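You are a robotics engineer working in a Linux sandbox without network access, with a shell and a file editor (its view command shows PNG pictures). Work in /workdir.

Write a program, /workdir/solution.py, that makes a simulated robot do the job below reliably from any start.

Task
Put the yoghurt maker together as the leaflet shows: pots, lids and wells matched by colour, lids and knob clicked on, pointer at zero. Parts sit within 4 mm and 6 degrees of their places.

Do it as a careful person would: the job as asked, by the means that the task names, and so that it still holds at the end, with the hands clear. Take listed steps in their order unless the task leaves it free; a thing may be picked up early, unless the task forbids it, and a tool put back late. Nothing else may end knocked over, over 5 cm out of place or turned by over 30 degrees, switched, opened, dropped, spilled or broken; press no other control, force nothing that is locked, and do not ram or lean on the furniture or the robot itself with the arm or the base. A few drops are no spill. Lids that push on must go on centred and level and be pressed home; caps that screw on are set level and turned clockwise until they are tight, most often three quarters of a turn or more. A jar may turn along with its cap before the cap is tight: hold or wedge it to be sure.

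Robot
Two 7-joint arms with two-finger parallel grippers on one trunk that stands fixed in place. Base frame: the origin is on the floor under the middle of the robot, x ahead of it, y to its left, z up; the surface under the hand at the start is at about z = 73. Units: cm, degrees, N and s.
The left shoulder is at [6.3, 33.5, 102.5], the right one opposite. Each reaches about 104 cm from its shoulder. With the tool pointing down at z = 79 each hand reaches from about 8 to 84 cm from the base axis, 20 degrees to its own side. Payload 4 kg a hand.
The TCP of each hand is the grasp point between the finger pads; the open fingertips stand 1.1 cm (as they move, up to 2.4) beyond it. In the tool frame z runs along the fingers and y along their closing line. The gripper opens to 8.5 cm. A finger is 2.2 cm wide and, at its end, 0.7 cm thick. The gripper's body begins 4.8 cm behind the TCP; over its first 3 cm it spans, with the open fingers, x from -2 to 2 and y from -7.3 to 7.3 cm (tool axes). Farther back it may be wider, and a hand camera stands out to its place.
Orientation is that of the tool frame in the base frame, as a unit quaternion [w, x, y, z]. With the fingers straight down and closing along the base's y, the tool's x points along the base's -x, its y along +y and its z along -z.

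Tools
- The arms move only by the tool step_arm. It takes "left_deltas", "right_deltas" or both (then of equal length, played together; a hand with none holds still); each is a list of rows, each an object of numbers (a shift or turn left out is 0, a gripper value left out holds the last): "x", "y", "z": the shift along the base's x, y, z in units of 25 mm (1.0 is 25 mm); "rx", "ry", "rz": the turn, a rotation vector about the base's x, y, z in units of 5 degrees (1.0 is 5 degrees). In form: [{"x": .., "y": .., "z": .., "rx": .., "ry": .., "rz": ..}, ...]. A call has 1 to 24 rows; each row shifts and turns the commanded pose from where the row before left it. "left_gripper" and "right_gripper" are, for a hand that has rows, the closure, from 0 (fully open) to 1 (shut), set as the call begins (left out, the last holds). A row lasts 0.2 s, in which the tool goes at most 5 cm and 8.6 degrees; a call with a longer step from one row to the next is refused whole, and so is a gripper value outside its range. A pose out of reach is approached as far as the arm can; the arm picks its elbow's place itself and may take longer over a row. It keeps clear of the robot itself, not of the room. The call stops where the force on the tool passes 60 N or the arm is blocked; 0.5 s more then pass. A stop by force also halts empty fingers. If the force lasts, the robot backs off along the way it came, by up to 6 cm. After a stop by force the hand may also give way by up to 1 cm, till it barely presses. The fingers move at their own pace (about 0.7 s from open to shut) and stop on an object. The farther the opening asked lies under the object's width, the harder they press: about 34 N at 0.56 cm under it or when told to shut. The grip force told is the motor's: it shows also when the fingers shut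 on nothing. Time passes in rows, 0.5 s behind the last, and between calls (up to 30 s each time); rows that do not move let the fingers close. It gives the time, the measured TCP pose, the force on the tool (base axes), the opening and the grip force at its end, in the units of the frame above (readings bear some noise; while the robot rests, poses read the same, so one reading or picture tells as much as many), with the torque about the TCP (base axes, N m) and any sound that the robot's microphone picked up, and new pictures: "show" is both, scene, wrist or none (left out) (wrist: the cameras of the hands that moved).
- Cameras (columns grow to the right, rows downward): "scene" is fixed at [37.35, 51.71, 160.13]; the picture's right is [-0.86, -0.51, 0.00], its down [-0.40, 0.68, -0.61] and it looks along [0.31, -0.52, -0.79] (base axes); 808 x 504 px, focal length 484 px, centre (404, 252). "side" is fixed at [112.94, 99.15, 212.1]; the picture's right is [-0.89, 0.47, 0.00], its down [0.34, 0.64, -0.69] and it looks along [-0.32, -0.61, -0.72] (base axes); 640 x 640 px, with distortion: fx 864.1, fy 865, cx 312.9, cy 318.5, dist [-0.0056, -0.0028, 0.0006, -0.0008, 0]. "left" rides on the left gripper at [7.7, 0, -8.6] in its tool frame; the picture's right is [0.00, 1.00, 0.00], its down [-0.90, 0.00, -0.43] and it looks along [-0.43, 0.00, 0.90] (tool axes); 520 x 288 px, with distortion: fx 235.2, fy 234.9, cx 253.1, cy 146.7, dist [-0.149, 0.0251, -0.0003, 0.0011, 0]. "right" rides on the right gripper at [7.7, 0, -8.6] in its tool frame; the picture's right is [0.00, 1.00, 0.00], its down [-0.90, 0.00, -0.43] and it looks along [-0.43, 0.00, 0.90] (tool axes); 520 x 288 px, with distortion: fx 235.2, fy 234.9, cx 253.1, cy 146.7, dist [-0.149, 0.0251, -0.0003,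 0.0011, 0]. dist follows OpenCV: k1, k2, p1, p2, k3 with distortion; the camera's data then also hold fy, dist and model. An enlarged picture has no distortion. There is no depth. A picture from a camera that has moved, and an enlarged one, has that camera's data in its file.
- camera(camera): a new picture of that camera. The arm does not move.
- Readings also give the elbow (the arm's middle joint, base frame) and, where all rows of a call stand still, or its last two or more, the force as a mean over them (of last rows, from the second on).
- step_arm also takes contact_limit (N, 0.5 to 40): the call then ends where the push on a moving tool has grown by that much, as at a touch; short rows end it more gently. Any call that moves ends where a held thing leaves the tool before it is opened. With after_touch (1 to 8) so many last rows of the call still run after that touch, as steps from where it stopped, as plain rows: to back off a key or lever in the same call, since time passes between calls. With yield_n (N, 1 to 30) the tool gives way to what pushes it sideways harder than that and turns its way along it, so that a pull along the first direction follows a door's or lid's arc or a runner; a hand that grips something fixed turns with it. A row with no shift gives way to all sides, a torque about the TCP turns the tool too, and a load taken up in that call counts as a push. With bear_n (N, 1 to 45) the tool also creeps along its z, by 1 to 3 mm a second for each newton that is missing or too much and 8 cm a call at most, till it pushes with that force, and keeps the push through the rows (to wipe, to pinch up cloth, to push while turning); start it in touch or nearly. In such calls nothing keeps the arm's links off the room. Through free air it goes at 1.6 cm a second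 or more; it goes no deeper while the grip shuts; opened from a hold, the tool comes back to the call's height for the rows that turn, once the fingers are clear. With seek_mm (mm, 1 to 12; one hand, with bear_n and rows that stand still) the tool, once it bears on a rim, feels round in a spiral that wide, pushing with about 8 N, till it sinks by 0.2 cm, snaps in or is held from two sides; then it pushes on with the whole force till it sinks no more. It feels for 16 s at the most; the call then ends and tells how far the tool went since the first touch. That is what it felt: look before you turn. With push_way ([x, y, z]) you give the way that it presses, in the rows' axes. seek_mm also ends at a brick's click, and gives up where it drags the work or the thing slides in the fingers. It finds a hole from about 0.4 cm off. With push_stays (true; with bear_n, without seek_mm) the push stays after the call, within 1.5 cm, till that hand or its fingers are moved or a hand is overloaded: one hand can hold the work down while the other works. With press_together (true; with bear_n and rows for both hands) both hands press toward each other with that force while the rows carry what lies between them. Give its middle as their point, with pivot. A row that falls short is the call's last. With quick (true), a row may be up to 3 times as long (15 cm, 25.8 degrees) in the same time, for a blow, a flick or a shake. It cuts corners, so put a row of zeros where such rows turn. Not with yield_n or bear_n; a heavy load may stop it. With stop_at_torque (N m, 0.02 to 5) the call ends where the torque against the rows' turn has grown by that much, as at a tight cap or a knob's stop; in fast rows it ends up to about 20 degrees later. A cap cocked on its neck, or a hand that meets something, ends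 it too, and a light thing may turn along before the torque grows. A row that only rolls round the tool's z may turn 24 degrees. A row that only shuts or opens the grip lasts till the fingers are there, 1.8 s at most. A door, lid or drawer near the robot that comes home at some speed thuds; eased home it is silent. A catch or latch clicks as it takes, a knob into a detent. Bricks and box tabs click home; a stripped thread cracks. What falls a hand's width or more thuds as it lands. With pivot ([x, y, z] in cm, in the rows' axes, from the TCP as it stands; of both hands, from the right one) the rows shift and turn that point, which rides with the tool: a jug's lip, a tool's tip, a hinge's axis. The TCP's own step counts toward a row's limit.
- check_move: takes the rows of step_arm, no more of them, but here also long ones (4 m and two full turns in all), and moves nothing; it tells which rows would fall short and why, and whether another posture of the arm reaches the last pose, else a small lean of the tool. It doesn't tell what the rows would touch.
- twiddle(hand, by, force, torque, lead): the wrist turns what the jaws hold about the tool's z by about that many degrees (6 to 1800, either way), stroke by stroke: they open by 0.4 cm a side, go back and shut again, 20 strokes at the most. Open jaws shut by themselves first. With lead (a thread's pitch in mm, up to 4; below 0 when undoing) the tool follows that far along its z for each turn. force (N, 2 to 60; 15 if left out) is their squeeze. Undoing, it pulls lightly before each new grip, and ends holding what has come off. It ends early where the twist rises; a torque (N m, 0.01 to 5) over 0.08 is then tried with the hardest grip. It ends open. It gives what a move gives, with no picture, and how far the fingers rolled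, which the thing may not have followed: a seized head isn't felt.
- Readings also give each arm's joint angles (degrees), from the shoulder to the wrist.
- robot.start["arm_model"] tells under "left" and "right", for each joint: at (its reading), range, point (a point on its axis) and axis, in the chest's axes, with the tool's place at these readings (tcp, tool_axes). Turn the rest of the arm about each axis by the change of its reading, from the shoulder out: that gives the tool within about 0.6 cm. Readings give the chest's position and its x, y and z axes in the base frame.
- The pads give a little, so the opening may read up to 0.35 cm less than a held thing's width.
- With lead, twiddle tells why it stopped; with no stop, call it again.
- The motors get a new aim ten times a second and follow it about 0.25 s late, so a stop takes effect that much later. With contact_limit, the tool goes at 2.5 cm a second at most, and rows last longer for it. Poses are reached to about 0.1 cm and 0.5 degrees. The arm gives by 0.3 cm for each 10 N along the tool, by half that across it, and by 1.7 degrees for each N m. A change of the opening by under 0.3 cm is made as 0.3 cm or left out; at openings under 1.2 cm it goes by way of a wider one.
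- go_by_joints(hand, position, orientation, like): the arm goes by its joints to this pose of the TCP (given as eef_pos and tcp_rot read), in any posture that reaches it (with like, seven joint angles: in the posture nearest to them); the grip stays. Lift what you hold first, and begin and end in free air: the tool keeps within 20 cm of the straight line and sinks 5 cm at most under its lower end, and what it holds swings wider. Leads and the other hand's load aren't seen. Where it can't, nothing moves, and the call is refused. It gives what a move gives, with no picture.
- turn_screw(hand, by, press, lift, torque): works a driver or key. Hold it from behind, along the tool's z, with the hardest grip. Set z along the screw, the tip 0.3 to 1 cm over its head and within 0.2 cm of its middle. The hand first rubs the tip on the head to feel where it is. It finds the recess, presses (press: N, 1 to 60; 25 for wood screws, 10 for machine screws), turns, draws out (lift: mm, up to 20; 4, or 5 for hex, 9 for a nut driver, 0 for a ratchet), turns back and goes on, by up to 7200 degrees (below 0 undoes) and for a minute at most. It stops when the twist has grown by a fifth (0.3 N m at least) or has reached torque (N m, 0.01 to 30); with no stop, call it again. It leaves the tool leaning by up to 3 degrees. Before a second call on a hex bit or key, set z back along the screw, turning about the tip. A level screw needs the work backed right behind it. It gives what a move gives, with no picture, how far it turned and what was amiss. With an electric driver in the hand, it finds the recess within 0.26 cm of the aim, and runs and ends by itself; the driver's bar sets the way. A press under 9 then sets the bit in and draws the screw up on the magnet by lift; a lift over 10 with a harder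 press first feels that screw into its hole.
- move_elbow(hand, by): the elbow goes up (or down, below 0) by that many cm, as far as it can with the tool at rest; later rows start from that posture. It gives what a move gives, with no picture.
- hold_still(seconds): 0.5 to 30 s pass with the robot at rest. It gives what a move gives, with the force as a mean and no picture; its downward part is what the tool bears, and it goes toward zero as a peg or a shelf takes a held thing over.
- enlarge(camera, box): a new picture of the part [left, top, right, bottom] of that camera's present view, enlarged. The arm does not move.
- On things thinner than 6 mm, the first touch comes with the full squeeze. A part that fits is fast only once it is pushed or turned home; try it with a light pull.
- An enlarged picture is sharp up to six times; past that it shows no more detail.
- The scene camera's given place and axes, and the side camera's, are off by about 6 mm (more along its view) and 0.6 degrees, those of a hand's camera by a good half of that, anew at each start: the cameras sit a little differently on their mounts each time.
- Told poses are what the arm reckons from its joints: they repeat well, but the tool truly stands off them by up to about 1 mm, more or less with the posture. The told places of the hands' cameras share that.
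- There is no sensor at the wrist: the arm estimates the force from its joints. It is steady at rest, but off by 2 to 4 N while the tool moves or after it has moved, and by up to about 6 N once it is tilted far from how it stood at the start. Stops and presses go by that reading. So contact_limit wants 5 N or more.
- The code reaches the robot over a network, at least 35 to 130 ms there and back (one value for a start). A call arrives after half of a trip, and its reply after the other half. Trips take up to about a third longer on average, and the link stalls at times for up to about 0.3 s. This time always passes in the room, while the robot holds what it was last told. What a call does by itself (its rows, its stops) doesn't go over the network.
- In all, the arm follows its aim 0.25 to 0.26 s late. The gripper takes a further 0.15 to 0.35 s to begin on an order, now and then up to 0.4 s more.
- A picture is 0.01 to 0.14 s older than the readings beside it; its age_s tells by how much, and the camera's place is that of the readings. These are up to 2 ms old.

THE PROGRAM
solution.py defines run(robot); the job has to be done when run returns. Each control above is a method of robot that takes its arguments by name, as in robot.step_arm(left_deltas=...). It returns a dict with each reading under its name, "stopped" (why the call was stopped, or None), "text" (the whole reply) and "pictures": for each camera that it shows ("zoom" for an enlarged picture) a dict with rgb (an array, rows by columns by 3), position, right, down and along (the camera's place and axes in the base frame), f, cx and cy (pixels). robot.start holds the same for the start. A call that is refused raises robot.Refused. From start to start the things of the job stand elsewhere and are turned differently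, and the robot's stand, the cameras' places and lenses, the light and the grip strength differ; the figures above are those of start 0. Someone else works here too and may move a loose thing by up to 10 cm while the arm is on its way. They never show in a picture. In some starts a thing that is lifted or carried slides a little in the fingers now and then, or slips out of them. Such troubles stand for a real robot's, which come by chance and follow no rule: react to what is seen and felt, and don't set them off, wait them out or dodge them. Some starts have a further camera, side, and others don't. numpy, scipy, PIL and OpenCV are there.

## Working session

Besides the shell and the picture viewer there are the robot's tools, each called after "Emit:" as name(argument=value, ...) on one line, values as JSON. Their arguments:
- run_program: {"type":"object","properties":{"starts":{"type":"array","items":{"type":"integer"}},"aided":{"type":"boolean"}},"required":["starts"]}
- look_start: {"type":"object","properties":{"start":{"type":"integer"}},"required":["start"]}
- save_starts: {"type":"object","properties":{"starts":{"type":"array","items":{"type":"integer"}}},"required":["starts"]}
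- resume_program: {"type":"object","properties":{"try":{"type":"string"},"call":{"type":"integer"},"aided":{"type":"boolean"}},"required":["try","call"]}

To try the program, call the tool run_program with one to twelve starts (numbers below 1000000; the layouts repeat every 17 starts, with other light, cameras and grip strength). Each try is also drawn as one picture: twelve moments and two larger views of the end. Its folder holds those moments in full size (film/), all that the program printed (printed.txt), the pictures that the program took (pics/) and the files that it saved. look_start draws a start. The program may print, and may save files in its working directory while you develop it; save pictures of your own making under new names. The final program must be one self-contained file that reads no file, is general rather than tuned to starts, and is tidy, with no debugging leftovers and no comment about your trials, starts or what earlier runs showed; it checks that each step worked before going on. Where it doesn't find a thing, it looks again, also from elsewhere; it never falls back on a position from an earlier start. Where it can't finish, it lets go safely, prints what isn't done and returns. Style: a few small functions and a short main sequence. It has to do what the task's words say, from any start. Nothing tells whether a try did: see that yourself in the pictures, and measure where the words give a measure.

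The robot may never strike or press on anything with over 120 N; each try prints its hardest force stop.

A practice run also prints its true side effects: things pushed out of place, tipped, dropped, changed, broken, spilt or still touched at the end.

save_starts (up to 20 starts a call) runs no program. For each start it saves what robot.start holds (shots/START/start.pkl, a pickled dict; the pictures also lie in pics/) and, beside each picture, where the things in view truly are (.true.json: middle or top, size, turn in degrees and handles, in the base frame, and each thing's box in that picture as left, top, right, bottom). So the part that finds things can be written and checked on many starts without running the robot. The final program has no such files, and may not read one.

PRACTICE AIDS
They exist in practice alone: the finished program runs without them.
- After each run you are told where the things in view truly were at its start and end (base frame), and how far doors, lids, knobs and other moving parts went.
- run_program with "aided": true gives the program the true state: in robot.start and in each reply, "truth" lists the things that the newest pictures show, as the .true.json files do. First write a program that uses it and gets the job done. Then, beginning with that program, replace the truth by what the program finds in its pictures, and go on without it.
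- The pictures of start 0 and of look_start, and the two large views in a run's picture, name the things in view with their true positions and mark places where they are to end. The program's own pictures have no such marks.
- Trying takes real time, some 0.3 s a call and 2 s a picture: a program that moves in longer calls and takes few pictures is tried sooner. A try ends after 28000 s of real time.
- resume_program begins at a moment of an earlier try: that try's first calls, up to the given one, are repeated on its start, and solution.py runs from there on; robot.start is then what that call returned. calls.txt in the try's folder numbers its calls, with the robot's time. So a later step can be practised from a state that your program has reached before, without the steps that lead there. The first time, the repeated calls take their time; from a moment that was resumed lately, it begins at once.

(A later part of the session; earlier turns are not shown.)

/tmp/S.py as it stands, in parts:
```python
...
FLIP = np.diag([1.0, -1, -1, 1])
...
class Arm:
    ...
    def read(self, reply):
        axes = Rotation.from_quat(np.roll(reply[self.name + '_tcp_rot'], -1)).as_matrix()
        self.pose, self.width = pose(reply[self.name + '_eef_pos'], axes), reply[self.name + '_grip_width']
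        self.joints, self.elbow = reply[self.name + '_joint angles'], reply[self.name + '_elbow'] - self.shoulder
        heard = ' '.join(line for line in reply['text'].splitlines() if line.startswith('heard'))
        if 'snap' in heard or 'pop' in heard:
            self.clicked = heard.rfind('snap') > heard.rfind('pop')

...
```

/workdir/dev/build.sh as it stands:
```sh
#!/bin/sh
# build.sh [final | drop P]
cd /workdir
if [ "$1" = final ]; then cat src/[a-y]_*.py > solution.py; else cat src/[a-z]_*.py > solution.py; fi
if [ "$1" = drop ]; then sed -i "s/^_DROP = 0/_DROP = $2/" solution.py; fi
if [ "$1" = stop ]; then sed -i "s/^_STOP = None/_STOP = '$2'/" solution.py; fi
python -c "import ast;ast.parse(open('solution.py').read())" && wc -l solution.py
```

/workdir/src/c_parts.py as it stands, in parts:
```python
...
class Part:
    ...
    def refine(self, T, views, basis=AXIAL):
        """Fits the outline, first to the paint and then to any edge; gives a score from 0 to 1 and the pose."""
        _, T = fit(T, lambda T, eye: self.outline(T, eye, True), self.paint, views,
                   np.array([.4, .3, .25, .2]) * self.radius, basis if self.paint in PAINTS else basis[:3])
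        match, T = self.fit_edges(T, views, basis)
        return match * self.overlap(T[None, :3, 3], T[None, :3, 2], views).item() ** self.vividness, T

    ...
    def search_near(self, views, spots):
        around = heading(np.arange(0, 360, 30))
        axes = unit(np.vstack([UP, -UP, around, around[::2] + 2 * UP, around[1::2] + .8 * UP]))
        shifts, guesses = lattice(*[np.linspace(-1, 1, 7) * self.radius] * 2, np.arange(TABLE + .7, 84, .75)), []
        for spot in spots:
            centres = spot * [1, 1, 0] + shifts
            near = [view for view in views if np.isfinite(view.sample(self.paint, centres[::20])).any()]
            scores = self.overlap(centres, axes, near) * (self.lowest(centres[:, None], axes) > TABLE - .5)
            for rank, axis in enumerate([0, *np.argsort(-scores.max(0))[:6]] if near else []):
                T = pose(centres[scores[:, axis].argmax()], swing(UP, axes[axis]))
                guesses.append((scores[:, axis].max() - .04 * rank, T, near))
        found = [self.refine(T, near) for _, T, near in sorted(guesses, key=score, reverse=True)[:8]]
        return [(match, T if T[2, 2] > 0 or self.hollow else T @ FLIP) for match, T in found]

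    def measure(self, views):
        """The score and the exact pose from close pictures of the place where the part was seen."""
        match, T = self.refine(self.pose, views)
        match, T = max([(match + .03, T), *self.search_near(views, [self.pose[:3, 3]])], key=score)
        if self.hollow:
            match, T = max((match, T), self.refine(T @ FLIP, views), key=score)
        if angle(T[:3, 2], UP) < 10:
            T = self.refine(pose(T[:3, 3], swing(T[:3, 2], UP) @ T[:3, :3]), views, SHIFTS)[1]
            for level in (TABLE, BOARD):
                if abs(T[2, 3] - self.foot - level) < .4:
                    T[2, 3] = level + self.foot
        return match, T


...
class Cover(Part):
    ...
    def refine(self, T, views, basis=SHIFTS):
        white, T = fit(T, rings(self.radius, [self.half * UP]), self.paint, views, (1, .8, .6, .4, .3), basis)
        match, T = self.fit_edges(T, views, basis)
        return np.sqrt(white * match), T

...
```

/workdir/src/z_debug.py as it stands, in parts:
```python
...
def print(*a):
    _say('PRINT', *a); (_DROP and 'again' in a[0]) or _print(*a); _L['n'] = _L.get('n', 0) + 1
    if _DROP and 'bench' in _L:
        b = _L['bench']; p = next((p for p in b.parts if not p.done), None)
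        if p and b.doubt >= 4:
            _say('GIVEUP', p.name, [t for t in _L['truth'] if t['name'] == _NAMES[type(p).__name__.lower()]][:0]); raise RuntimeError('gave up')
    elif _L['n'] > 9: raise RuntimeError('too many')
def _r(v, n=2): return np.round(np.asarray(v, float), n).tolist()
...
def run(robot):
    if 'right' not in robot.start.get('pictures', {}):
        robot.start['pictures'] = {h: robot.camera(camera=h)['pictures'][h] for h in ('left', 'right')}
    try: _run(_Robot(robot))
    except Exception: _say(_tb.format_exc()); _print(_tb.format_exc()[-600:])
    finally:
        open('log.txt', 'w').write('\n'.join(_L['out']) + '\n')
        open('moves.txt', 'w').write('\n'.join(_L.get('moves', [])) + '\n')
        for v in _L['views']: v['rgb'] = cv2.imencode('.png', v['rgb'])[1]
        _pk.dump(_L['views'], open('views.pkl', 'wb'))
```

```bash
cd /workdir && sed -i "s/elif _L\['n'\] > 9:/elif _L['n'] > (4 if _STOP else 9):/; s/_print(_tb.format_exc()\[-600:\])/_print(_tb.format_exc()[-100:])/" src/z_debug.py && dev/build.sh stop 'green lid' && cat > dev/lg2.sh <<'E'
#!/bin/sh
# the log of the newest run, compact
d=$(ls -d /workdir/runs/* | tail -${1:-1} | head -1); echo $d
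grep -v "^ \|^Trace\|^$\|^During\|learn_maker\|inspect [a-z]* pot.*seat \[" $d/log.txt | sed 's/ cpu [0-9.]*//; s/the force on the tool changed by as much/touch/' | cut -c1-${2:-170}
E
chmod +x dev/lg2.sh
```

```text
1214 solution.py
```

Emit:
resume_program(try="024_start50", call=171, aided=true)

```text
start 50: the program ran to its end; ended at 606 s after 164 calls; force stops 0; side effects: none; picture: runs/028_start50/film.png
truly, at the start (base frame, cm): yoghurt pot middle [69.8, -27.7, 77.0], turned -127.0 degrees; yoghurt pot middle [51.5, -31.5, 77.9], turned -90.0 degrees; yoghurt pot middle [60.9, -18.1, 77.9], turned 140.0 degrees; yoghurt pot middle [51.5, -14.5, 77.9], turned -90.0 degrees; yoghurt pot middle [51.5, -23.0, 77.9], turned -90.0 degrees; yoghurt pot middle [61.7, -37.4, 77.9], turned 15.0 degrees; clear cover middle [50.1, 47.2, 79.7], turned 38.0 degrees; pot lid middle [44.8, 27.0, 75.2], turned 99.0 degrees; pot lid middle [41.5, -14.5, 75.2], turned -90.0 degrees; pot lid middle [41.5, -23.0, 75.2], turned -90.0 degrees; pot lid middle [53.3, 24.7, 75.2], turned -90.0 degrees; pot lid middle [63.9, 26.8, 75.2], turned -125.0 degrees; pot lid middle [42.5, -36.7, 75.2], turned -160.0 degrees; timer knob middle [34.6, 21.9, 75.4], turned 85.0 degrees; yoghurt maker base middle [51.1, 5.5, 76.7], turned -90.0 degrees; yoghurt maker board middle [50.0, 5.5, 73.7], turned -90.0 degrees
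truly, at the end (base frame, cm): yoghurt pot middle [57.4, 13.5, 80.5], turned -68.0 degrees; yoghurt pot middle [57.4, 5.5, 80.5], turned -89.0 degrees; yoghurt pot middle [57.5, -2.5, 80.5], turned 155.0 degrees; yoghurt pot middle [51.5, -14.5, 77.9], turned -90.0 degrees; yoghurt pot middle [51.5, -23.0, 77.9], turned -90.0 degrees; yoghurt pot middle [61.7, -37.4, 77.9], turned 15.0 degrees; clear cover middle [50.1, 47.2, 79.7], turned 38.0 degrees; pot lid middle [44.8, 27.0, 75.2], turned 99.0 degrees; pot lid middle [41.5, -14.5, 75.2], turned -90.0 degrees; pot lid middle [57.5, -2.5, 83.5], turned -69.0 degrees; pot lid middle [53.3, 24.7, 75.2], turned -90.0 degrees; pot lid middle [63.9, 26.8, 75.2], turned -125.0 degrees; pot lid middle [42.5, -36.7, 75.2], turned -160.0 degrees; timer knob middle [34.6, 21.9, 75.4], turned 85.0 degrees; yoghurt maker base middle [51.1, 5.5, 76.7], turned -90.0 degrees; yoghurt maker board middle [50.0, 5.5, 73.7], turned -90.0 degrees
green lid: the fingers find no room around it; looking again
rror('stop')
                                         ^^^^^^^^^^^^^^^^^^^^^^^^^^
RuntimeError: stop
```

```bash
cd /workdir; dev/lg2.sh
```

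```text
/workdir/runs/028_start50
[ 44   359] survey  green pot ([57.5, -2.1, 80.3], 6); yellow pot ([57.3, 5.5, 80.6], 7); red pot ([57.8, 13.5, 80.4], 5); green lid ([49.8, -9.4, 76.4], 45); yellow lid 
[ 62   397] inspect green lid at [49.8, -9.3, 76.6] err [0.1, 0.06, -0.14] tilt 137.6/142 seat  best 0.45
[ 62   397] plan green lid right ASIDE lean [-0.0, -8.0] yaw -92
[ 69   413] pick green lid at [49.8, -9.3, 76.6] err [0.1, 0.06, -0.14] tilt 137.6/142 w 5.68 shift [0.03, 0.04] best 0.49
[ 73   424]       right {'contact_limit': 8} [40.49, -27.03, 78.36] w 5.68 F [0.0, -1.0, 1.0] [] touch
[ 75   427] set_aside green lid [-17.86, -23.03, -6.2] clicked False best 0.00
[ 80   435] inspect green lid at [38.0, -22.7, 74.5] err [-0.15, -0.03, -0.69] tilt 180.0/180 seat  best 0.49
[ 85   452]       right {'contact_limit': 8} [36.48, -22.81, 78.31] w 0.0 F [-0.0, 1.0, 2.0] [] touch
[ 86   456]       right {'bear_n': 6} [40.97, -22.84, 77.72] w 0.0 F [-1.0, 1.0, 2.0] [] 
[ 87   458] drag green lid  best 0.00
[ 87   458] PRINT green lid: the fingers find no room around it; looking again
[114   484] survey  green lid ([41.4, -22.6, 74.9], 5); yellow lid ([41.5, -14.5, 75.1], 0); red lid ([44.8, 27.1, 75.2], 2); purple pot ([61.9, -37.5, 77.8], 3); orange 
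[119   516] inspect green lid at [41.2, -22.7, 75.2] err [-0.09, 0.01, 0.0] tilt 180.0/180 seat  best 0.45
[119   516] plan green lid right ASIDE lean [13.0, -48.0] yaw 106
[127   536] pick green lid at [41.2, -22.7, 75.2] err [-0.09, 0.01, 0.0] tilt 180.0/180 w 5.59 shift [0.14, -0.15] best 0.52
[132   551]       right {'contact_limit': 8} [61.5, -15.74, 78.4] w 5.59 F [-1.0, 2.0, 1.0] [] touch
[134   554] set_aside green lid [4.05, -15.0, -6.14] clicked False best 0.00
[140   563] inspect green lid at [61.8, -17.6, 77.4] err [0.03, -0.09, -0.05] tilt 88.5/90 seat  best 0.42
[140   563] plan green lid right direct lean [0.0, 49.0] yaw 90
[147   580] pick green lid at [61.8, -17.6, 77.4] err [0.03, -0.09, -0.05] tilt 88.5/90 w 5.68 shift [0.06, 0.03] best 0.65
[151   590]       right {'contact_limit': 8} [57.8, -3.13, 85.51] w 5.68 F [0.0, -0.0, 3.0] [] touch
[152   592]       right {'bear_n': 25} [57.8, -3.12, 85.17] w 5.68 F [-5.0, -2.0, 22.0] [] 
[153   593]       right {'bear_n': 28} [57.84, -3.11, 84.5] w 5.68 F [-6.0, -3.0, 25.0] [] 
[154   595]       right {} [57.88, -3.09, 84.41] w 7.16 F [-1.0, 1.0, 2.0] ['heard: snap'] 
[155   596] seat green lid [0.01, 0.05, -0.75] clicked True best 0.00
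[162   606] inspect green lid at [57.5, -2.5, 83.5] err [0.02, -0.03, -0.04] tilt 0.0/0 seat [0.07, -0.05, -0.04] best 0.54
[162   606] Traceback (most recent call last):
RuntimeError: stop
```

```bash
cd /workdir && python - <<'E'
def sub(f,a,b):
    s=open(f).read(); assert s.count(a)==1,(f,a,s.count(a)); open(f,'w').write(s.replace(a,b))
c='src/c_parts.py'
sub(c,'''        found = [self.refine(T, near) for _, T, near in sorted(guesses, key=score, reverse=True)[:8]]
        return [(match, T if T[2, 2] > 0 or self.hollow else T @ FLIP) for match, T in found]
''','''        return [self.refine(T, near) for _, T, near in sorted(guesses, key=score, reverse=True)[:8]]
''')
sub(c,'''self.refine(T @ FLIP, views), key=score)
        if angle''','''self.refine(T @ FLIP, views), key=score)
        elif T[2, 2] < 0:
            T = T @ FLIP
        if angle''')
sub(c,"if abs(T[2, 3] - self.foot - level) < .4:","if -.95 < T[2, 3] - self.foot - level < .4:")
E
dev/build.sh stop 'green lid'
```

```text
1215 solution.py
```

Emit:
resume_program(try="024_start39", call=173, aided=true)

```text
start 39: the program ran to its end; ended at 739 s after 215 calls; force stops 0; side effects: none; picture: runs/029_start39/film.png
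truly, at the start (base frame, cm): yoghurt pot middle [79.2, -21.4, 76.4], turned -12.0 degrees; yoghurt pot middle [59.2, -29.1, 77.9], turned -90.0 degrees; yoghurt pot middle [79.8, -7.2, 76.9], turned 123.0 degrees; yoghurt pot middle [61.5, -9.5, 77.9], turned -90.0 degrees; yoghurt pot middle [59.8, -18.6, 77.9], turned 85.0 degrees; yoghurt pot middle [74.9, -31.2, 77.9], turned 5.0 degrees; clear cover middle [57.0, 47.6, 79.7], turned -10.0 degrees; pot lid middle [54.5, 31.3, 75.2], turned -93.0 degrees; pot lid middle [53.6, -8.5, 75.2], turned 115.0 degrees; pot lid middle [51.5, -18.0, 75.2], turned -90.0 degrees; pot lid middle [63.3, 29.7, 75.2], turned -90.0 degrees; pot lid middle [72.2, 29.7, 75.2], turned -90.0 degrees; pot lid middle [50.5, -30.0, 75.2], turned 50.0 degrees; timer knob middle [45.2, 15.3, 75.4], turned -26.0 degrees; yoghurt maker base middle [61.1, 10.5, 76.7], turned -90.0 degrees; yoghurt maker board middle [60.0, 10.5, 73.7], turned -90.0 degrees
truly, at the end (base frame, cm): yoghurt pot middle [67.5, 18.6, 80.5], turned 78.0 degrees; yoghurt pot middle [67.4, 10.6, 80.5], turned -107.0 degrees; yoghurt pot middle [67.4, 2.5, 80.5], turned -146.0 degrees; yoghurt pot middle [61.9, -9.7, 77.9], turned -94.0 degrees; yoghurt pot middle [59.8, -18.6, 77.9], turned 85.0 degrees; yoghurt pot middle [74.9, -31.2, 77.9], turned 5.0 degrees; clear cover middle [57.0, 47.6, 79.7], turned -10.0 degrees; pot lid middle [54.5, 31.3, 75.2], turned -93.0 degrees; pot lid middle [56.4, -8.2, 75.2], turned 114.0 degrees; pot lid middle [67.4, 2.5, 83.5], turned 107.0 degrees; pot lid middle [63.3, 29.7, 75.2], turned -90.0 degrees; pot lid middle [72.2, 29.7, 75.2], turned -90.0 degrees; pot lid middle [50.5, -30.0, 75.2], turned 50.0 degrees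; timer knob middle [45.2, 15.3, 75.4], turned -26.0 degrees; yoghurt maker base middle [61.1, 10.5, 76.7], turned -90.0 degrees; yoghurt maker board middle [60.0, 10.5, 73.7], turned -90.0 degrees
green lid: the fingers find no room around it; looking again
green lid: the right arm was stopped; looking again
rror('stop')
                                         ^^^^^^^^^^^^^^^^^^^^^^^^^^
RuntimeError: stop
```

Emit:
resume_program(try="024_start45", call=164, aided=true)

```text
start 45: the program ran to its end; ended at 617 s after 171 calls; force stops 0; side effects: none; picture: runs/030_start45/film.png
truly, at the start (base frame, cm): yoghurt pot middle [64.8, -28.9, 77.9], turned 60.0 degrees; yoghurt pot middle [48.8, -49.5, 75.7], turned 176.0 degrees; yoghurt pot middle [60.3, -18.4, 77.9], turned -91.0 degrees; yoghurt pot middle [53.3, -18.9, 77.9], turned -94.0 degrees; yoghurt pot middle [52.6, -28.7, 77.9], turned 39.0 degrees; yoghurt pot middle [60.5, -36.5, 77.9], turned -90.0 degrees; clear cover middle [44.2, 38.6, 79.7], turned 86.0 degrees; pot lid middle [40.7, 21.1, 75.2], turned -180.0 degrees; pot lid middle [44.8, -19.6, 75.2], turned 94.0 degrees; pot lid middle [41.5, -28.0, 75.2], turned -90.0 degrees; pot lid middle [53.3, 19.7, 75.2], turned -90.0 degrees; pot lid middle [62.2, 19.7, 75.2], turned -90.0 degrees; pot lid middle [38.5, -42.4, 75.2], turned 61.0 degrees; timer knob middle [35.8, 14.3, 75.4], turned 100.0 degrees; yoghurt maker base middle [51.1, 0.5, 76.7], turned -90.0 degrees; yoghurt maker board middle [50.0, 0.5, 73.7], turned -90.0 degrees
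truly, at the end (base frame, cm): yoghurt pot middle [57.3, 8.5, 80.5], turned 90.0 degrees; yoghurt pot middle [57.5, 0.5, 80.5], turned 177.0 degrees; yoghurt pot middle [57.4, -7.4, 80.5], turned -60.0 degrees; yoghurt pot middle [53.3, -18.9, 77.9], turned -93.0 degrees; yoghurt pot middle [52.6, -28.7, 77.9], turned 39.0 degrees; yoghurt pot middle [60.5, -36.5, 77.9], turned -90.0 degrees; clear cover middle [44.2, 38.6, 79.7], turned 86.0 degrees; pot lid middle [40.7, 21.1, 75.2], turned -180.0 degrees; pot lid middle [44.8, -19.6, 75.2], turned 94.0 degrees; pot lid middle [57.4, -7.4, 83.5], turned -158.0 degrees; pot lid middle [53.3, 19.7, 75.2], turned -90.0 degrees; pot lid middle [62.2, 19.7, 75.2], turned -90.0 degrees; pot lid middle [38.5, -42.4, 75.2], turned 61.0 degrees; timer knob middle [35.8, 14.3, 75.4], turned 100.0 degrees; yoghurt maker base middle [51.1, 0.5, 76.7], turned -90.0 degrees; yoghurt maker board middle [50.0, 0.5, 73.7], turned -90.0 degrees
green lid: the fingers find no room around it; looking again
green lid: it is not where it was; looking again
rror('stop')
                                         ^^^^^^^^^^^^^^^^^^^^^^^^^^
RuntimeError: stop
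```

Emit:
resume_program(try="024_start49", call=258, aided=true)

```text
start 49: the program ran to its end; ended at 724 s after 123 calls; force stops 0; side effects: none; picture: runs/031_start49/film.png
truly, at the start (base frame, cm): yoghurt pot middle [73.2, -19.1, 75.7], turned 89.0 degrees; yoghurt pot middle [51.5, -29.8, 77.9], turned 19.0 degrees; yoghurt pot middle [65.2, -8.5, 77.9], turned 62.0 degrees; yoghurt pot middle [51.5, -9.5, 77.9], turned -90.0 degrees; yoghurt pot middle [51.5, -18.0, 77.9], turned -90.0 degrees; yoghurt pot middle [65.3, -26.5, 77.9], turned 179.0 degrees; clear cover middle [49.7, 51.8, 79.7], turned -5.0 degrees; pot lid middle [44.4, 29.7, 75.2], turned -90.0 degrees; pot lid middle [41.5, -9.5, 75.2], turned -90.0 degrees; pot lid middle [39.0, -20.1, 75.2], turned -107.0 degrees; pot lid middle [53.3, 29.7, 75.2], turned -90.0 degrees; pot lid middle [57.6, 37.6, 75.2], turned -179.0 degrees; pot lid middle [41.6, -29.9, 75.2], turned 15.0 degrees; timer knob middle [34.6, 29.7, 75.4], turned -61.0 degrees; yoghurt maker base middle [51.1, 10.5, 76.7], turned -90.0 degrees; yoghurt maker board middle [50.0, 10.5, 73.7], turned -90.0 degrees
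truly, at the end (base frame, cm): yoghurt pot middle [57.4, 18.4, 80.5], turned 90.0 degrees; yoghurt pot middle [57.4, 10.5, 80.5], turned 19.0 degrees; yoghurt pot middle [57.5, 2.5, 80.5], turned 118.0 degrees; yoghurt pot middle [51.5, -9.5, 77.9], turned -90.0 degrees; yoghurt pot middle [51.5, -18.0, 77.9], turned -90.0 degrees; yoghurt pot middle [65.3, -26.5, 77.9], turned 179.0 degrees; clear cover middle [49.7, 51.8, 79.7], turned -5.0 degrees; pot lid middle [44.4, 29.7, 75.2], turned -90.0 degrees; pot lid middle [41.1, -9.7, 75.2], turned -90.0 degrees; pot lid middle [57.5, 2.5, 83.5], turned -42.0 degrees; pot lid middle [53.3, 29.7, 75.2], turned -90.0 degrees; pot lid middle [57.6, 37.6, 75.2], turned -179.0 degrees; pot lid middle [41.6, -29.9, 75.2], turned 15.0 degrees; timer knob middle [34.6, 29.7, 75.4], turned -61.0 degrees; yoghurt maker base middle [51.1, 10.5, 76.7], turned -90.0 degrees; yoghurt maker board middle [50.0, 10.5, 73.7], turned -90.0 degrees
green lid: the fingers find no room around it; looking again
rror('stop')
                                         ^^^^^^^^^^^^^^^^^^^^^^^^^^
RuntimeError: stop
```

```bash
cd /workdir; dev/lg2.sh 3; dev/lg2.sh 2; dev/lg2.sh 1
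```

```text
/workdir/runs/029_start39
[ 45   374] survey  green pot ([67.5, 2.7, 80.8], 3); yellow pot ([67.2, 11.0, 80.9], 5); red pot ([67.4, 18.6, 80.7], 4); green lid ([55.6, -5.4, 76.7], 21); yellow lid 
[ 62   425] inspect green lid at [55.5, -5.5, 76.4] err [0.0, 0.06, 0.0] tilt 152.3/152 seat  best 0.65
[ 67   442]       left {'contact_limit': 8} [54.18, -5.92, 78.66] w 0.0 F [-0.0, 2.0, 1.0] [] touch
[ 68   446]       left {'bear_n': 6} [58.31, -5.05, 78.61] w 0.0 F [-4.0, -0.0, 4.0] [] 
[ 69   448] drag green lid  best 0.00
[ 69   448] PRINT green lid: the fingers find no room around it; looking again
[ 96   475] survey  green lid ([58.3, -5.6, 76.7], 4); yellow lid ([53.7, -8.4, 75.2], 1); red lid ([54.6, 31.5, 75.2], 1); purple pot ([74.9, -31.2, 78.4], 2); orange po
[101   508] inspect green lid at [58.2, -5.6, 76.7] err [0.13, -0.01, 0.13] tilt 180.0/176 seat  best 0.49
[101   508] plan green lid right ASIDE lean [8.0, -29.0] yaw 105
[107   521] pick green lid at [58.2, -5.6, 76.7] err [0.13, -0.01, 0.13] tilt 180.0/176 w 5.69 shift [-0.0, -0.15] best 0.57
[113   539]       right {'contact_limit': 8} [49.46, -16.59, 77.73] w 5.59 F [-2.0, -2.0, -0.0] [] touch
[115   542] set_aside green lid [-18.02, -20.99, -6.09] clicked False best 0.00
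[119   551]       right {} [46.95, -25.11, 91.63] w 8.52 F [-1.0, -1.0, 0.0] [] the arm was blocked (upper arm on someth
[119   551] inspect green lid RAISED Setback('the right arm was stopped') best 0.00
[119   551] PRINT green lid: the right arm was stopped; looking again
[146   577] survey  green lid ([48.9, -22.3, 75.0], 8); yellow lid ([56.5, -8.1, 75.2], 1); red lid ([54.6, 31.5, 75.2], 1); purple pot ([75.0, -31.3, 78.0], 4); orange p
[151   613] inspect green lid at [48.9, -22.0, 75.2] err [0.04, 0.07, 0.0] tilt 180.0/180 seat  best 0.62
[151   613] plan green lid right ASIDE lean [0.0, -40.0] yaw 90
[159   633] pick green lid at [48.9, -22.0, 75.2] err [0.04, 0.07, 0.0] tilt 180.0/180 w 5.69 shift [-0.02, -0.29] best 0.84
[163   647]       right {'contact_limit': 8} [49.73, -14.71, 78.19] w 5.64 F [-1.0, -3.0, -2.0] [] touch
[165   650] set_aside green lid [-17.76, -19.08, -6.05] clicked False best 0.00
[171   660] inspect green lid at [49.2, -16.3, 77.4] err [0.14, 0.07, 0.01] tilt 89.3/90 seat  best 0.61
[171   660] plan green lid right ASIDE lean [1.0, 39.0] yaw -91
[177   675] pick green lid at [49.2, -16.3, 77.4] err [0.14, 0.07, 0.01] tilt 89.3/90 w 5.69 shift [-0.06, 0.06] best 0.85
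[183   692]       right {'contact_limit': 8} [71.8, -11.44, 76.78] w 5.69 F [-1.0, -1.0, 3.0] [] touch
[185   695] set_aside green lid [4.33, -12.99, -8.4] clicked False best 0.00
[191   705] inspect green lid at [72.0, -10.4, 75.2] err [0.07, 0.04, 0.0] tilt 0.0/0 seat  best 0.65
[191   705] plan green lid right direct lean [20.0, -0.0] yaw 0
[197   717] pick green lid at [72.0, -10.4, 75.2] err [0.07, 0.04, 0.0] tilt 0.0/0 w 5.69 shift [-0.03, 0.0] best 0.81
[202   725]       right {'contact_limit': 8} [67.44, 2.46, 85.37] w 5.69 F [-3.0, -1.0, 1.0] [] touch
[203   727]       right {'bear_n': 25} [67.54, 2.58, 85.04] w 5.64 F [-7.0, -4.0, 20.0] [] 
[204   728]       right {'bear_n': 28} [67.62, 2.66, 84.33] w 5.64 F [-7.0, -3.0, 22.0] ['heard: snap'] 
[206   731] seat green lid [0.32, 0.27, -0.95] clicked True best 0.00
[213   738] inspect green lid at [67.5, 2.4, 83.5] err [0.11, -0.07, 0.01] tilt 0.0/0 seat [0.02, -0.13, 0.01] best 0.51
[213   738] Traceback (most recent call last):
RuntimeError: stop
/workdir/runs/030_start45
[ 44   362] survey  green pot ([57.2, -7.3, 80.8], 8); yellow pot ([57.5, 0.8, 80.9], 4); red pot ([57.0, 8.5, 80.7], 5); green lid ([50.3, -13.9, 77.6], 42); yellow lid 
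[ 60   410] inspect green lid at [49.9, -14.5, 76.5] err [-0.05, 0.07, -0.24] tilt 140.0/144 seat  best 0.48
[ 65   427]       left {'contact_limit': 8} [48.48, -14.78, 79.23] w 0.0 F [-1.0, -2.0, 2.0] [] touch
[ 66   431]       left {'bear_n': 6} [52.7, -14.98, 79.01] w 0.0 F [-4.0, -4.0, 4.0] [] 
[ 67   432] drag green lid  best 0.00
[ 67   432] PRINT green lid: the fingers find no room around it; looking again
[ 94   459] survey  green lid ([49.9, -14.5, 76.5], 140); yellow lid ([44.8, -19.4, 75.3], 1); red lid ([40.7, 21.3, 75.3], 1); purple pot ([60.5, -36.1, 77.8], 3); orang
[ 99   488] inspect green lid RAISED Setback('it is not where it was') best 0.26
[ 99   488] PRINT green lid: it is not where it was; looking again
[126   514] survey  green lid ([51.7, -13.8, 77.2], 49); yellow lid ([44.9, -19.3, 75.3], 1); red lid ([40.7, 21.3, 75.4], 2); purple pot ([60.6, -36.5, 77.6], 2); orange
[131   540] inspect green lid at [51.4, -14.0, 76.7] err [-0.01, 0.06, -0.2] tilt 131.2/135 seat  best 0.44
[131   540] plan green lid left ASIDE lean [0.0, -1.0] yaw -86
[137   553] pick green lid at [51.4, -14.0, 76.7] err [-0.01, 0.06, -0.2] tilt 131.2/135 w 5.68 shift [0.0, 0.18] best 0.50
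[142   568]       left {'contact_limit': 8} [61.39, 39.33, 78.28] w 5.68 F [-1.0, 2.0, -0.0] [] touch
[144   571] set_aside green lid [4.02, 44.89, -6.24] clicked False best 0.00
[150   580] inspect green lid at [60.9, 38.0, 77.3] err [-0.02, 0.1, -0.09] tilt 89.2/90 seat  best 0.61
[150   580] plan green lid left direct lean [-0.0, 49.0] yaw -90
[156   594] pick green lid at [60.9, 38.0, 77.3] err [-0.02, 0.1, -0.09] tilt 89.2/90 w 5.68 shift [0.03, 0.1] best 0.74
[160   604]       left {'contact_limit': 8} [56.71, -7.67, 85.4] w 5.68 F [-2.0, 0.0, 1.0] [] touch
[161   606]       left {'bear_n': 25} [56.7, -7.68, 85.26] w 5.68 F [-8.0, 4.0, 24.0] ['heard: snap'] 
[163   609] seat green lid [0.09, -0.05, 0.0] clicked True best 0.00
[169   616] inspect green lid at [57.3, -7.4, 83.4] err [-0.09, 0.03, -0.08] tilt 0.0/0 seat [-0.06, -0.04, -0.08] best 0.50
[169   616] Traceback (most recent call last):
RuntimeError: stop
/workdir/runs/031_start49
[ 45   553] survey  green pot ([57.1, 2.6, 80.7], 8); yellow pot ([57.4, 10.2, 81.0], 5); red pot ([57.6, 18.3, 80.7], 6); green lid ([43.9, -14.2, 76.0], 15); yellow lid
[ 62   605] inspect green lid at [43.9, -14.1, 75.8] err [-0.06, -0.04, -0.18] tilt 14.8/15 seat  best 0.61
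[ 67   621]       left {'contact_limit': 8} [44.02, -12.73, 79.67] w 0.0 F [-0.0, -1.0, 2.0] [] touch
[ 68   626]       left {'bear_n': 6} [44.0, -17.21, 78.32] w 0.0 F [-0.0, 1.0, 6.0] [] 
[ 69   627] drag green lid  best 0.00
[ 69   627] PRINT green lid: the fingers find no room around it; looking again
[ 97   659] survey  green lid ([43.9, -16.7, 75.2], 1); yellow lid ([41.0, -9.8, 75.2], 1); red lid ([44.4, 29.7, 75.2], 1); purple pot ([65.2, -26.4, 78.1], 4); orange p
[101   689] inspect green lid at [44.0, -16.7, 75.2] err [-0.01, -0.14, 0.0] tilt 0.0/0 seat  best 0.61
[101   689] plan green lid right direct lean [-0.0, 0.0] yaw -15
[107   703] pick green lid at [44.0, -16.7, 75.2] err [-0.01, -0.14, 0.0] tilt 0.0/0 w 5.64 shift [-0.06, -0.04] best 0.68
[111   711]       right {'contact_limit': 8} [57.39, 2.43, 85.22] w 5.64 F [0.0, -2.0, 4.0] [] touch
[112   712]       right {'bear_n': 25} [57.41, 2.48, 85.15] w 5.68 F [-5.0, -6.0, 24.0] [] 
[113   714]       right {'bear_n': 28} [57.46, 2.55, 84.71] w 5.64 F [-5.0, -4.0, 24.0] ['heard: snap'] 
[115   717] seat green lid [0.12, 0.15, -0.39] clicked True best 0.00
[121   723] inspect green lid at [57.4, 2.4, 83.5] err [-0.09, -0.09, 0.0] tilt 0.0/0 seat [0.03, -0.03, 0.0] best 0.47
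[121   723] Traceback (most recent call last):
RuntimeError: stop
```

```bash
cd /workdir && awk '$1>=104 && $1<=123' runs/029_start39/moves.txt | cut -c1-170; cat dev/fk.py; python dev/fk.py 029
```

```text
104 517 ('pick', 'green lid') right [58.17, -5.18, 82.54] J [39.6, 60.2, -5.2, 56.9, 31.8, 80.2, 51.9] n 15
106 520 ('pick', 'green lid') right [58.14, -5.31, 78.53] J [39.3, 63.0, -5.0, 58.6, 32.0, 75.9, 50.0] n 9
107 521 ('pick', 'green lid') right [58.16, -5.3, 78.57] J [39.3, 63.0, -5.1, 58.4, 32.0, 76.0, 50.1] n 1
108 523 ('set_aside', 'green lid') right [58.16, -5.3, 89.11] J [39.1, 55.7, -5.8, 53.7, 30.9, 86.8, 56.0] n 6
109 529 ('set_aside', 'green lid') right [50.95, -14.6, 89.59] J [60.8, 62.1, 37.1, 65.3, 12.8, 90.8, -91.3] n 24
110 530 ('set_aside', 'green lid') right [49.5, -16.55, 89.63] J [65.5, 66.1, 47.2, 68.5, 8.1, 90.5, -119.9] n 6
111 move_elbow right [51.9, 59.7, 15.5, 67.8, 29.4, 96.2, -137.3]
112 538 ('set_aside', 'green lid') right [49.45, -16.59, 77.79] J [51.5, 71.5, 14.4, 66.1, 27.4, 88.6, -144.0] n 24
113 539 ('set_aside', 'green lid') right [49.46, -16.59, 77.73] J [51.5, 71.4, 14.5, 66.2, 27.2, 88.3, -143.9] n 3
114 540 ('set_aside', 'green lid') right [49.47, -16.58, 77.77] J [51.6, 71.6, 14.6, 66.0, 27.3, 88.6, -143.9] n 1
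115 542 ('set_aside', 'green lid') right [49.45, -16.51, 88.64] J [52.6, 60.8, 16.6, 68.0, 28.7, 95.2, -137.9] n 6
116 546 ('inspect', 'green lid') right [44.3, -11.8, 91.09] J [40.2, 31.6, -14.5, 101.9, 42.9, 64.9, -59.2] n 20
117 548 ('inspect', 'green lid') right [44.31, -11.8, 91.09] J [40.2, 31.6, -14.5, 101.9, 42.9, 65.0, -59.2] n 1
119 551 ('inspect', 'green lid') right [46.95, -25.11, 91.63] J [-46.1, 30.3, -54.0, 114.7, 1.2, 35.4, 17.5] n 8
120 552 ('survey', None) right [46.95, -25.1, 91.65] J [-46.1, 30.3, -54.1, 114.7, 1.2, 35.4, 17.5] n 1
121 554 ('survey', None) right [46.96, -35.42, 104.0] J [-32.0, 18.7, -39.0, 89.6, 12.1, 75.8, -10.0] n 7
123 555 ('survey', None) right [61.94, -35.49, 104.04] J [-29.4, 22.9, -37.3, 89.3, 19.7, 48.6, -14.0] n 5
import pickle,re,glob,sys,numpy as np
from scipy.spatial.transform import Rotation as Ro
S0=pickle.load(open('/workdir/shots/0/start.pkl','rb')); TR=pickle.load(open('/workdir/dev/truth.pkl','rb'))
def fk(hand,q):
    m=S0['arm_model'][hand]; P=np.array([*m['point'],m['tcp']],float); A=np.array(m['axis'],float)
    for i in range(7):
        R=Ro.from_rotvec(A[i]*(q[i]-m['at'][i]),degrees=True); P[i+1:]=R.apply(P[i+1:]-P[i])+P[i]
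        if i<6: A[i+1:]=R.apply(A[i+1:])
    return P+S0['chest position']
def moves(d):
    for l in open(d+'/moves.txt'):
        m=re.match(r"(\d+) (\d+) (.*) (left|right) (\[.*\]) J (\[.*\]) n",l)
        if m: yield int(m[1]),m[3],m[4],np.array(eval(m[5])),np.array(eval(m[6]))
def digest(d,show=True):
    wall=TR[int(d.split('start')[1])%17][('base',None)]['centre'][1]-64; rows=[]
    for c,tag,h,p,q in moves(d):
        P=fk(h,q); s,e,w=P[1],P[3],P[5]; n=np.cross([0,0,1],w-s); lat=(e-s)@n/np.linalg.norm(n)
        rows.append((c,tag,h,e[1]-wall,w[1]-wall,lat,*q))
    f=lambda k,sg:(lambda r:f"{r[k]:.0f}@{r[0]}")(max(rows,key=lambda r:sg*r[k] if sg else abs(r[k])))
    print(d.split('/')[-1],'elbow-wall',f(3,-1),'wrist-wall',f(4,-1),'lat',f(5,0),'J2min',f(7,-1),'J5',f(10,0),'J6',f(11,-1),f(11,1),'J7',f(12,0))
    return rows
if __name__=='__main__':
    for d in sorted(glob.glob(f'/workdir/runs/{sys.argv[1]}*')): digest(d)
029_start39 elbow-wall 5@120 wrist-wall 11@24 lat -13@120 J2min 14@25 J5 -57@176 J6 24@16 95@115 J7 -144@112
```

```bash
cd /workdir && ls src dev && cat dev/build.sh && wc -l src/*
```

```text
dev:
base.py
build.sh
collect.py
covset.py
covtest.py
covtest2.py
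covtest3.py
covtest4.py
cross.py
data.py
exp_lib.py
fk.py
geo.py
lastv.py
lg.py
lg2.sh
lidface.py
lidset.py
mock.py
mont.py
mv.py
off.py
per.py
pix.pkl
pix.py
plantest.py
plantest2.py
plantest3.py
rv.py
scores.py
src_v1
src_v2
src_v3
survtest.py
survtest2.py
t1.py
t2.py
truth.pkl
viz.py

src:
a_head.py
b_see.py
c_parts.py
d_arm.py
e_plan.py
f_steps.py
z_debug.py
#!/bin/sh
# build.sh [final | drop P]
cd /workdir
if [ "$1" = final ]; then cat src/[a-y]_*.py > solution.py; else cat src/[a-z]_*.py > solution.py; fi
if [ "$1" = drop ]; then sed -i "s/^_DROP = 0/_DROP = $2/" solution.py; fi
if [ "$1" = stop ]; then sed -i "s/^_STOP = None/_STOP = '$2'/" solution.py; fi
python -c "import ast;ast.parse(open('solution.py').read())" && wc -l solution.py
  120 src/a_head.py
  173 src/b_see.py
  250 src/c_parts.py
  139 src/d_arm.py
  162 src/e_plan.py
  251 src/f_steps.py
  120 src/z_debug.py
 1215 total
```

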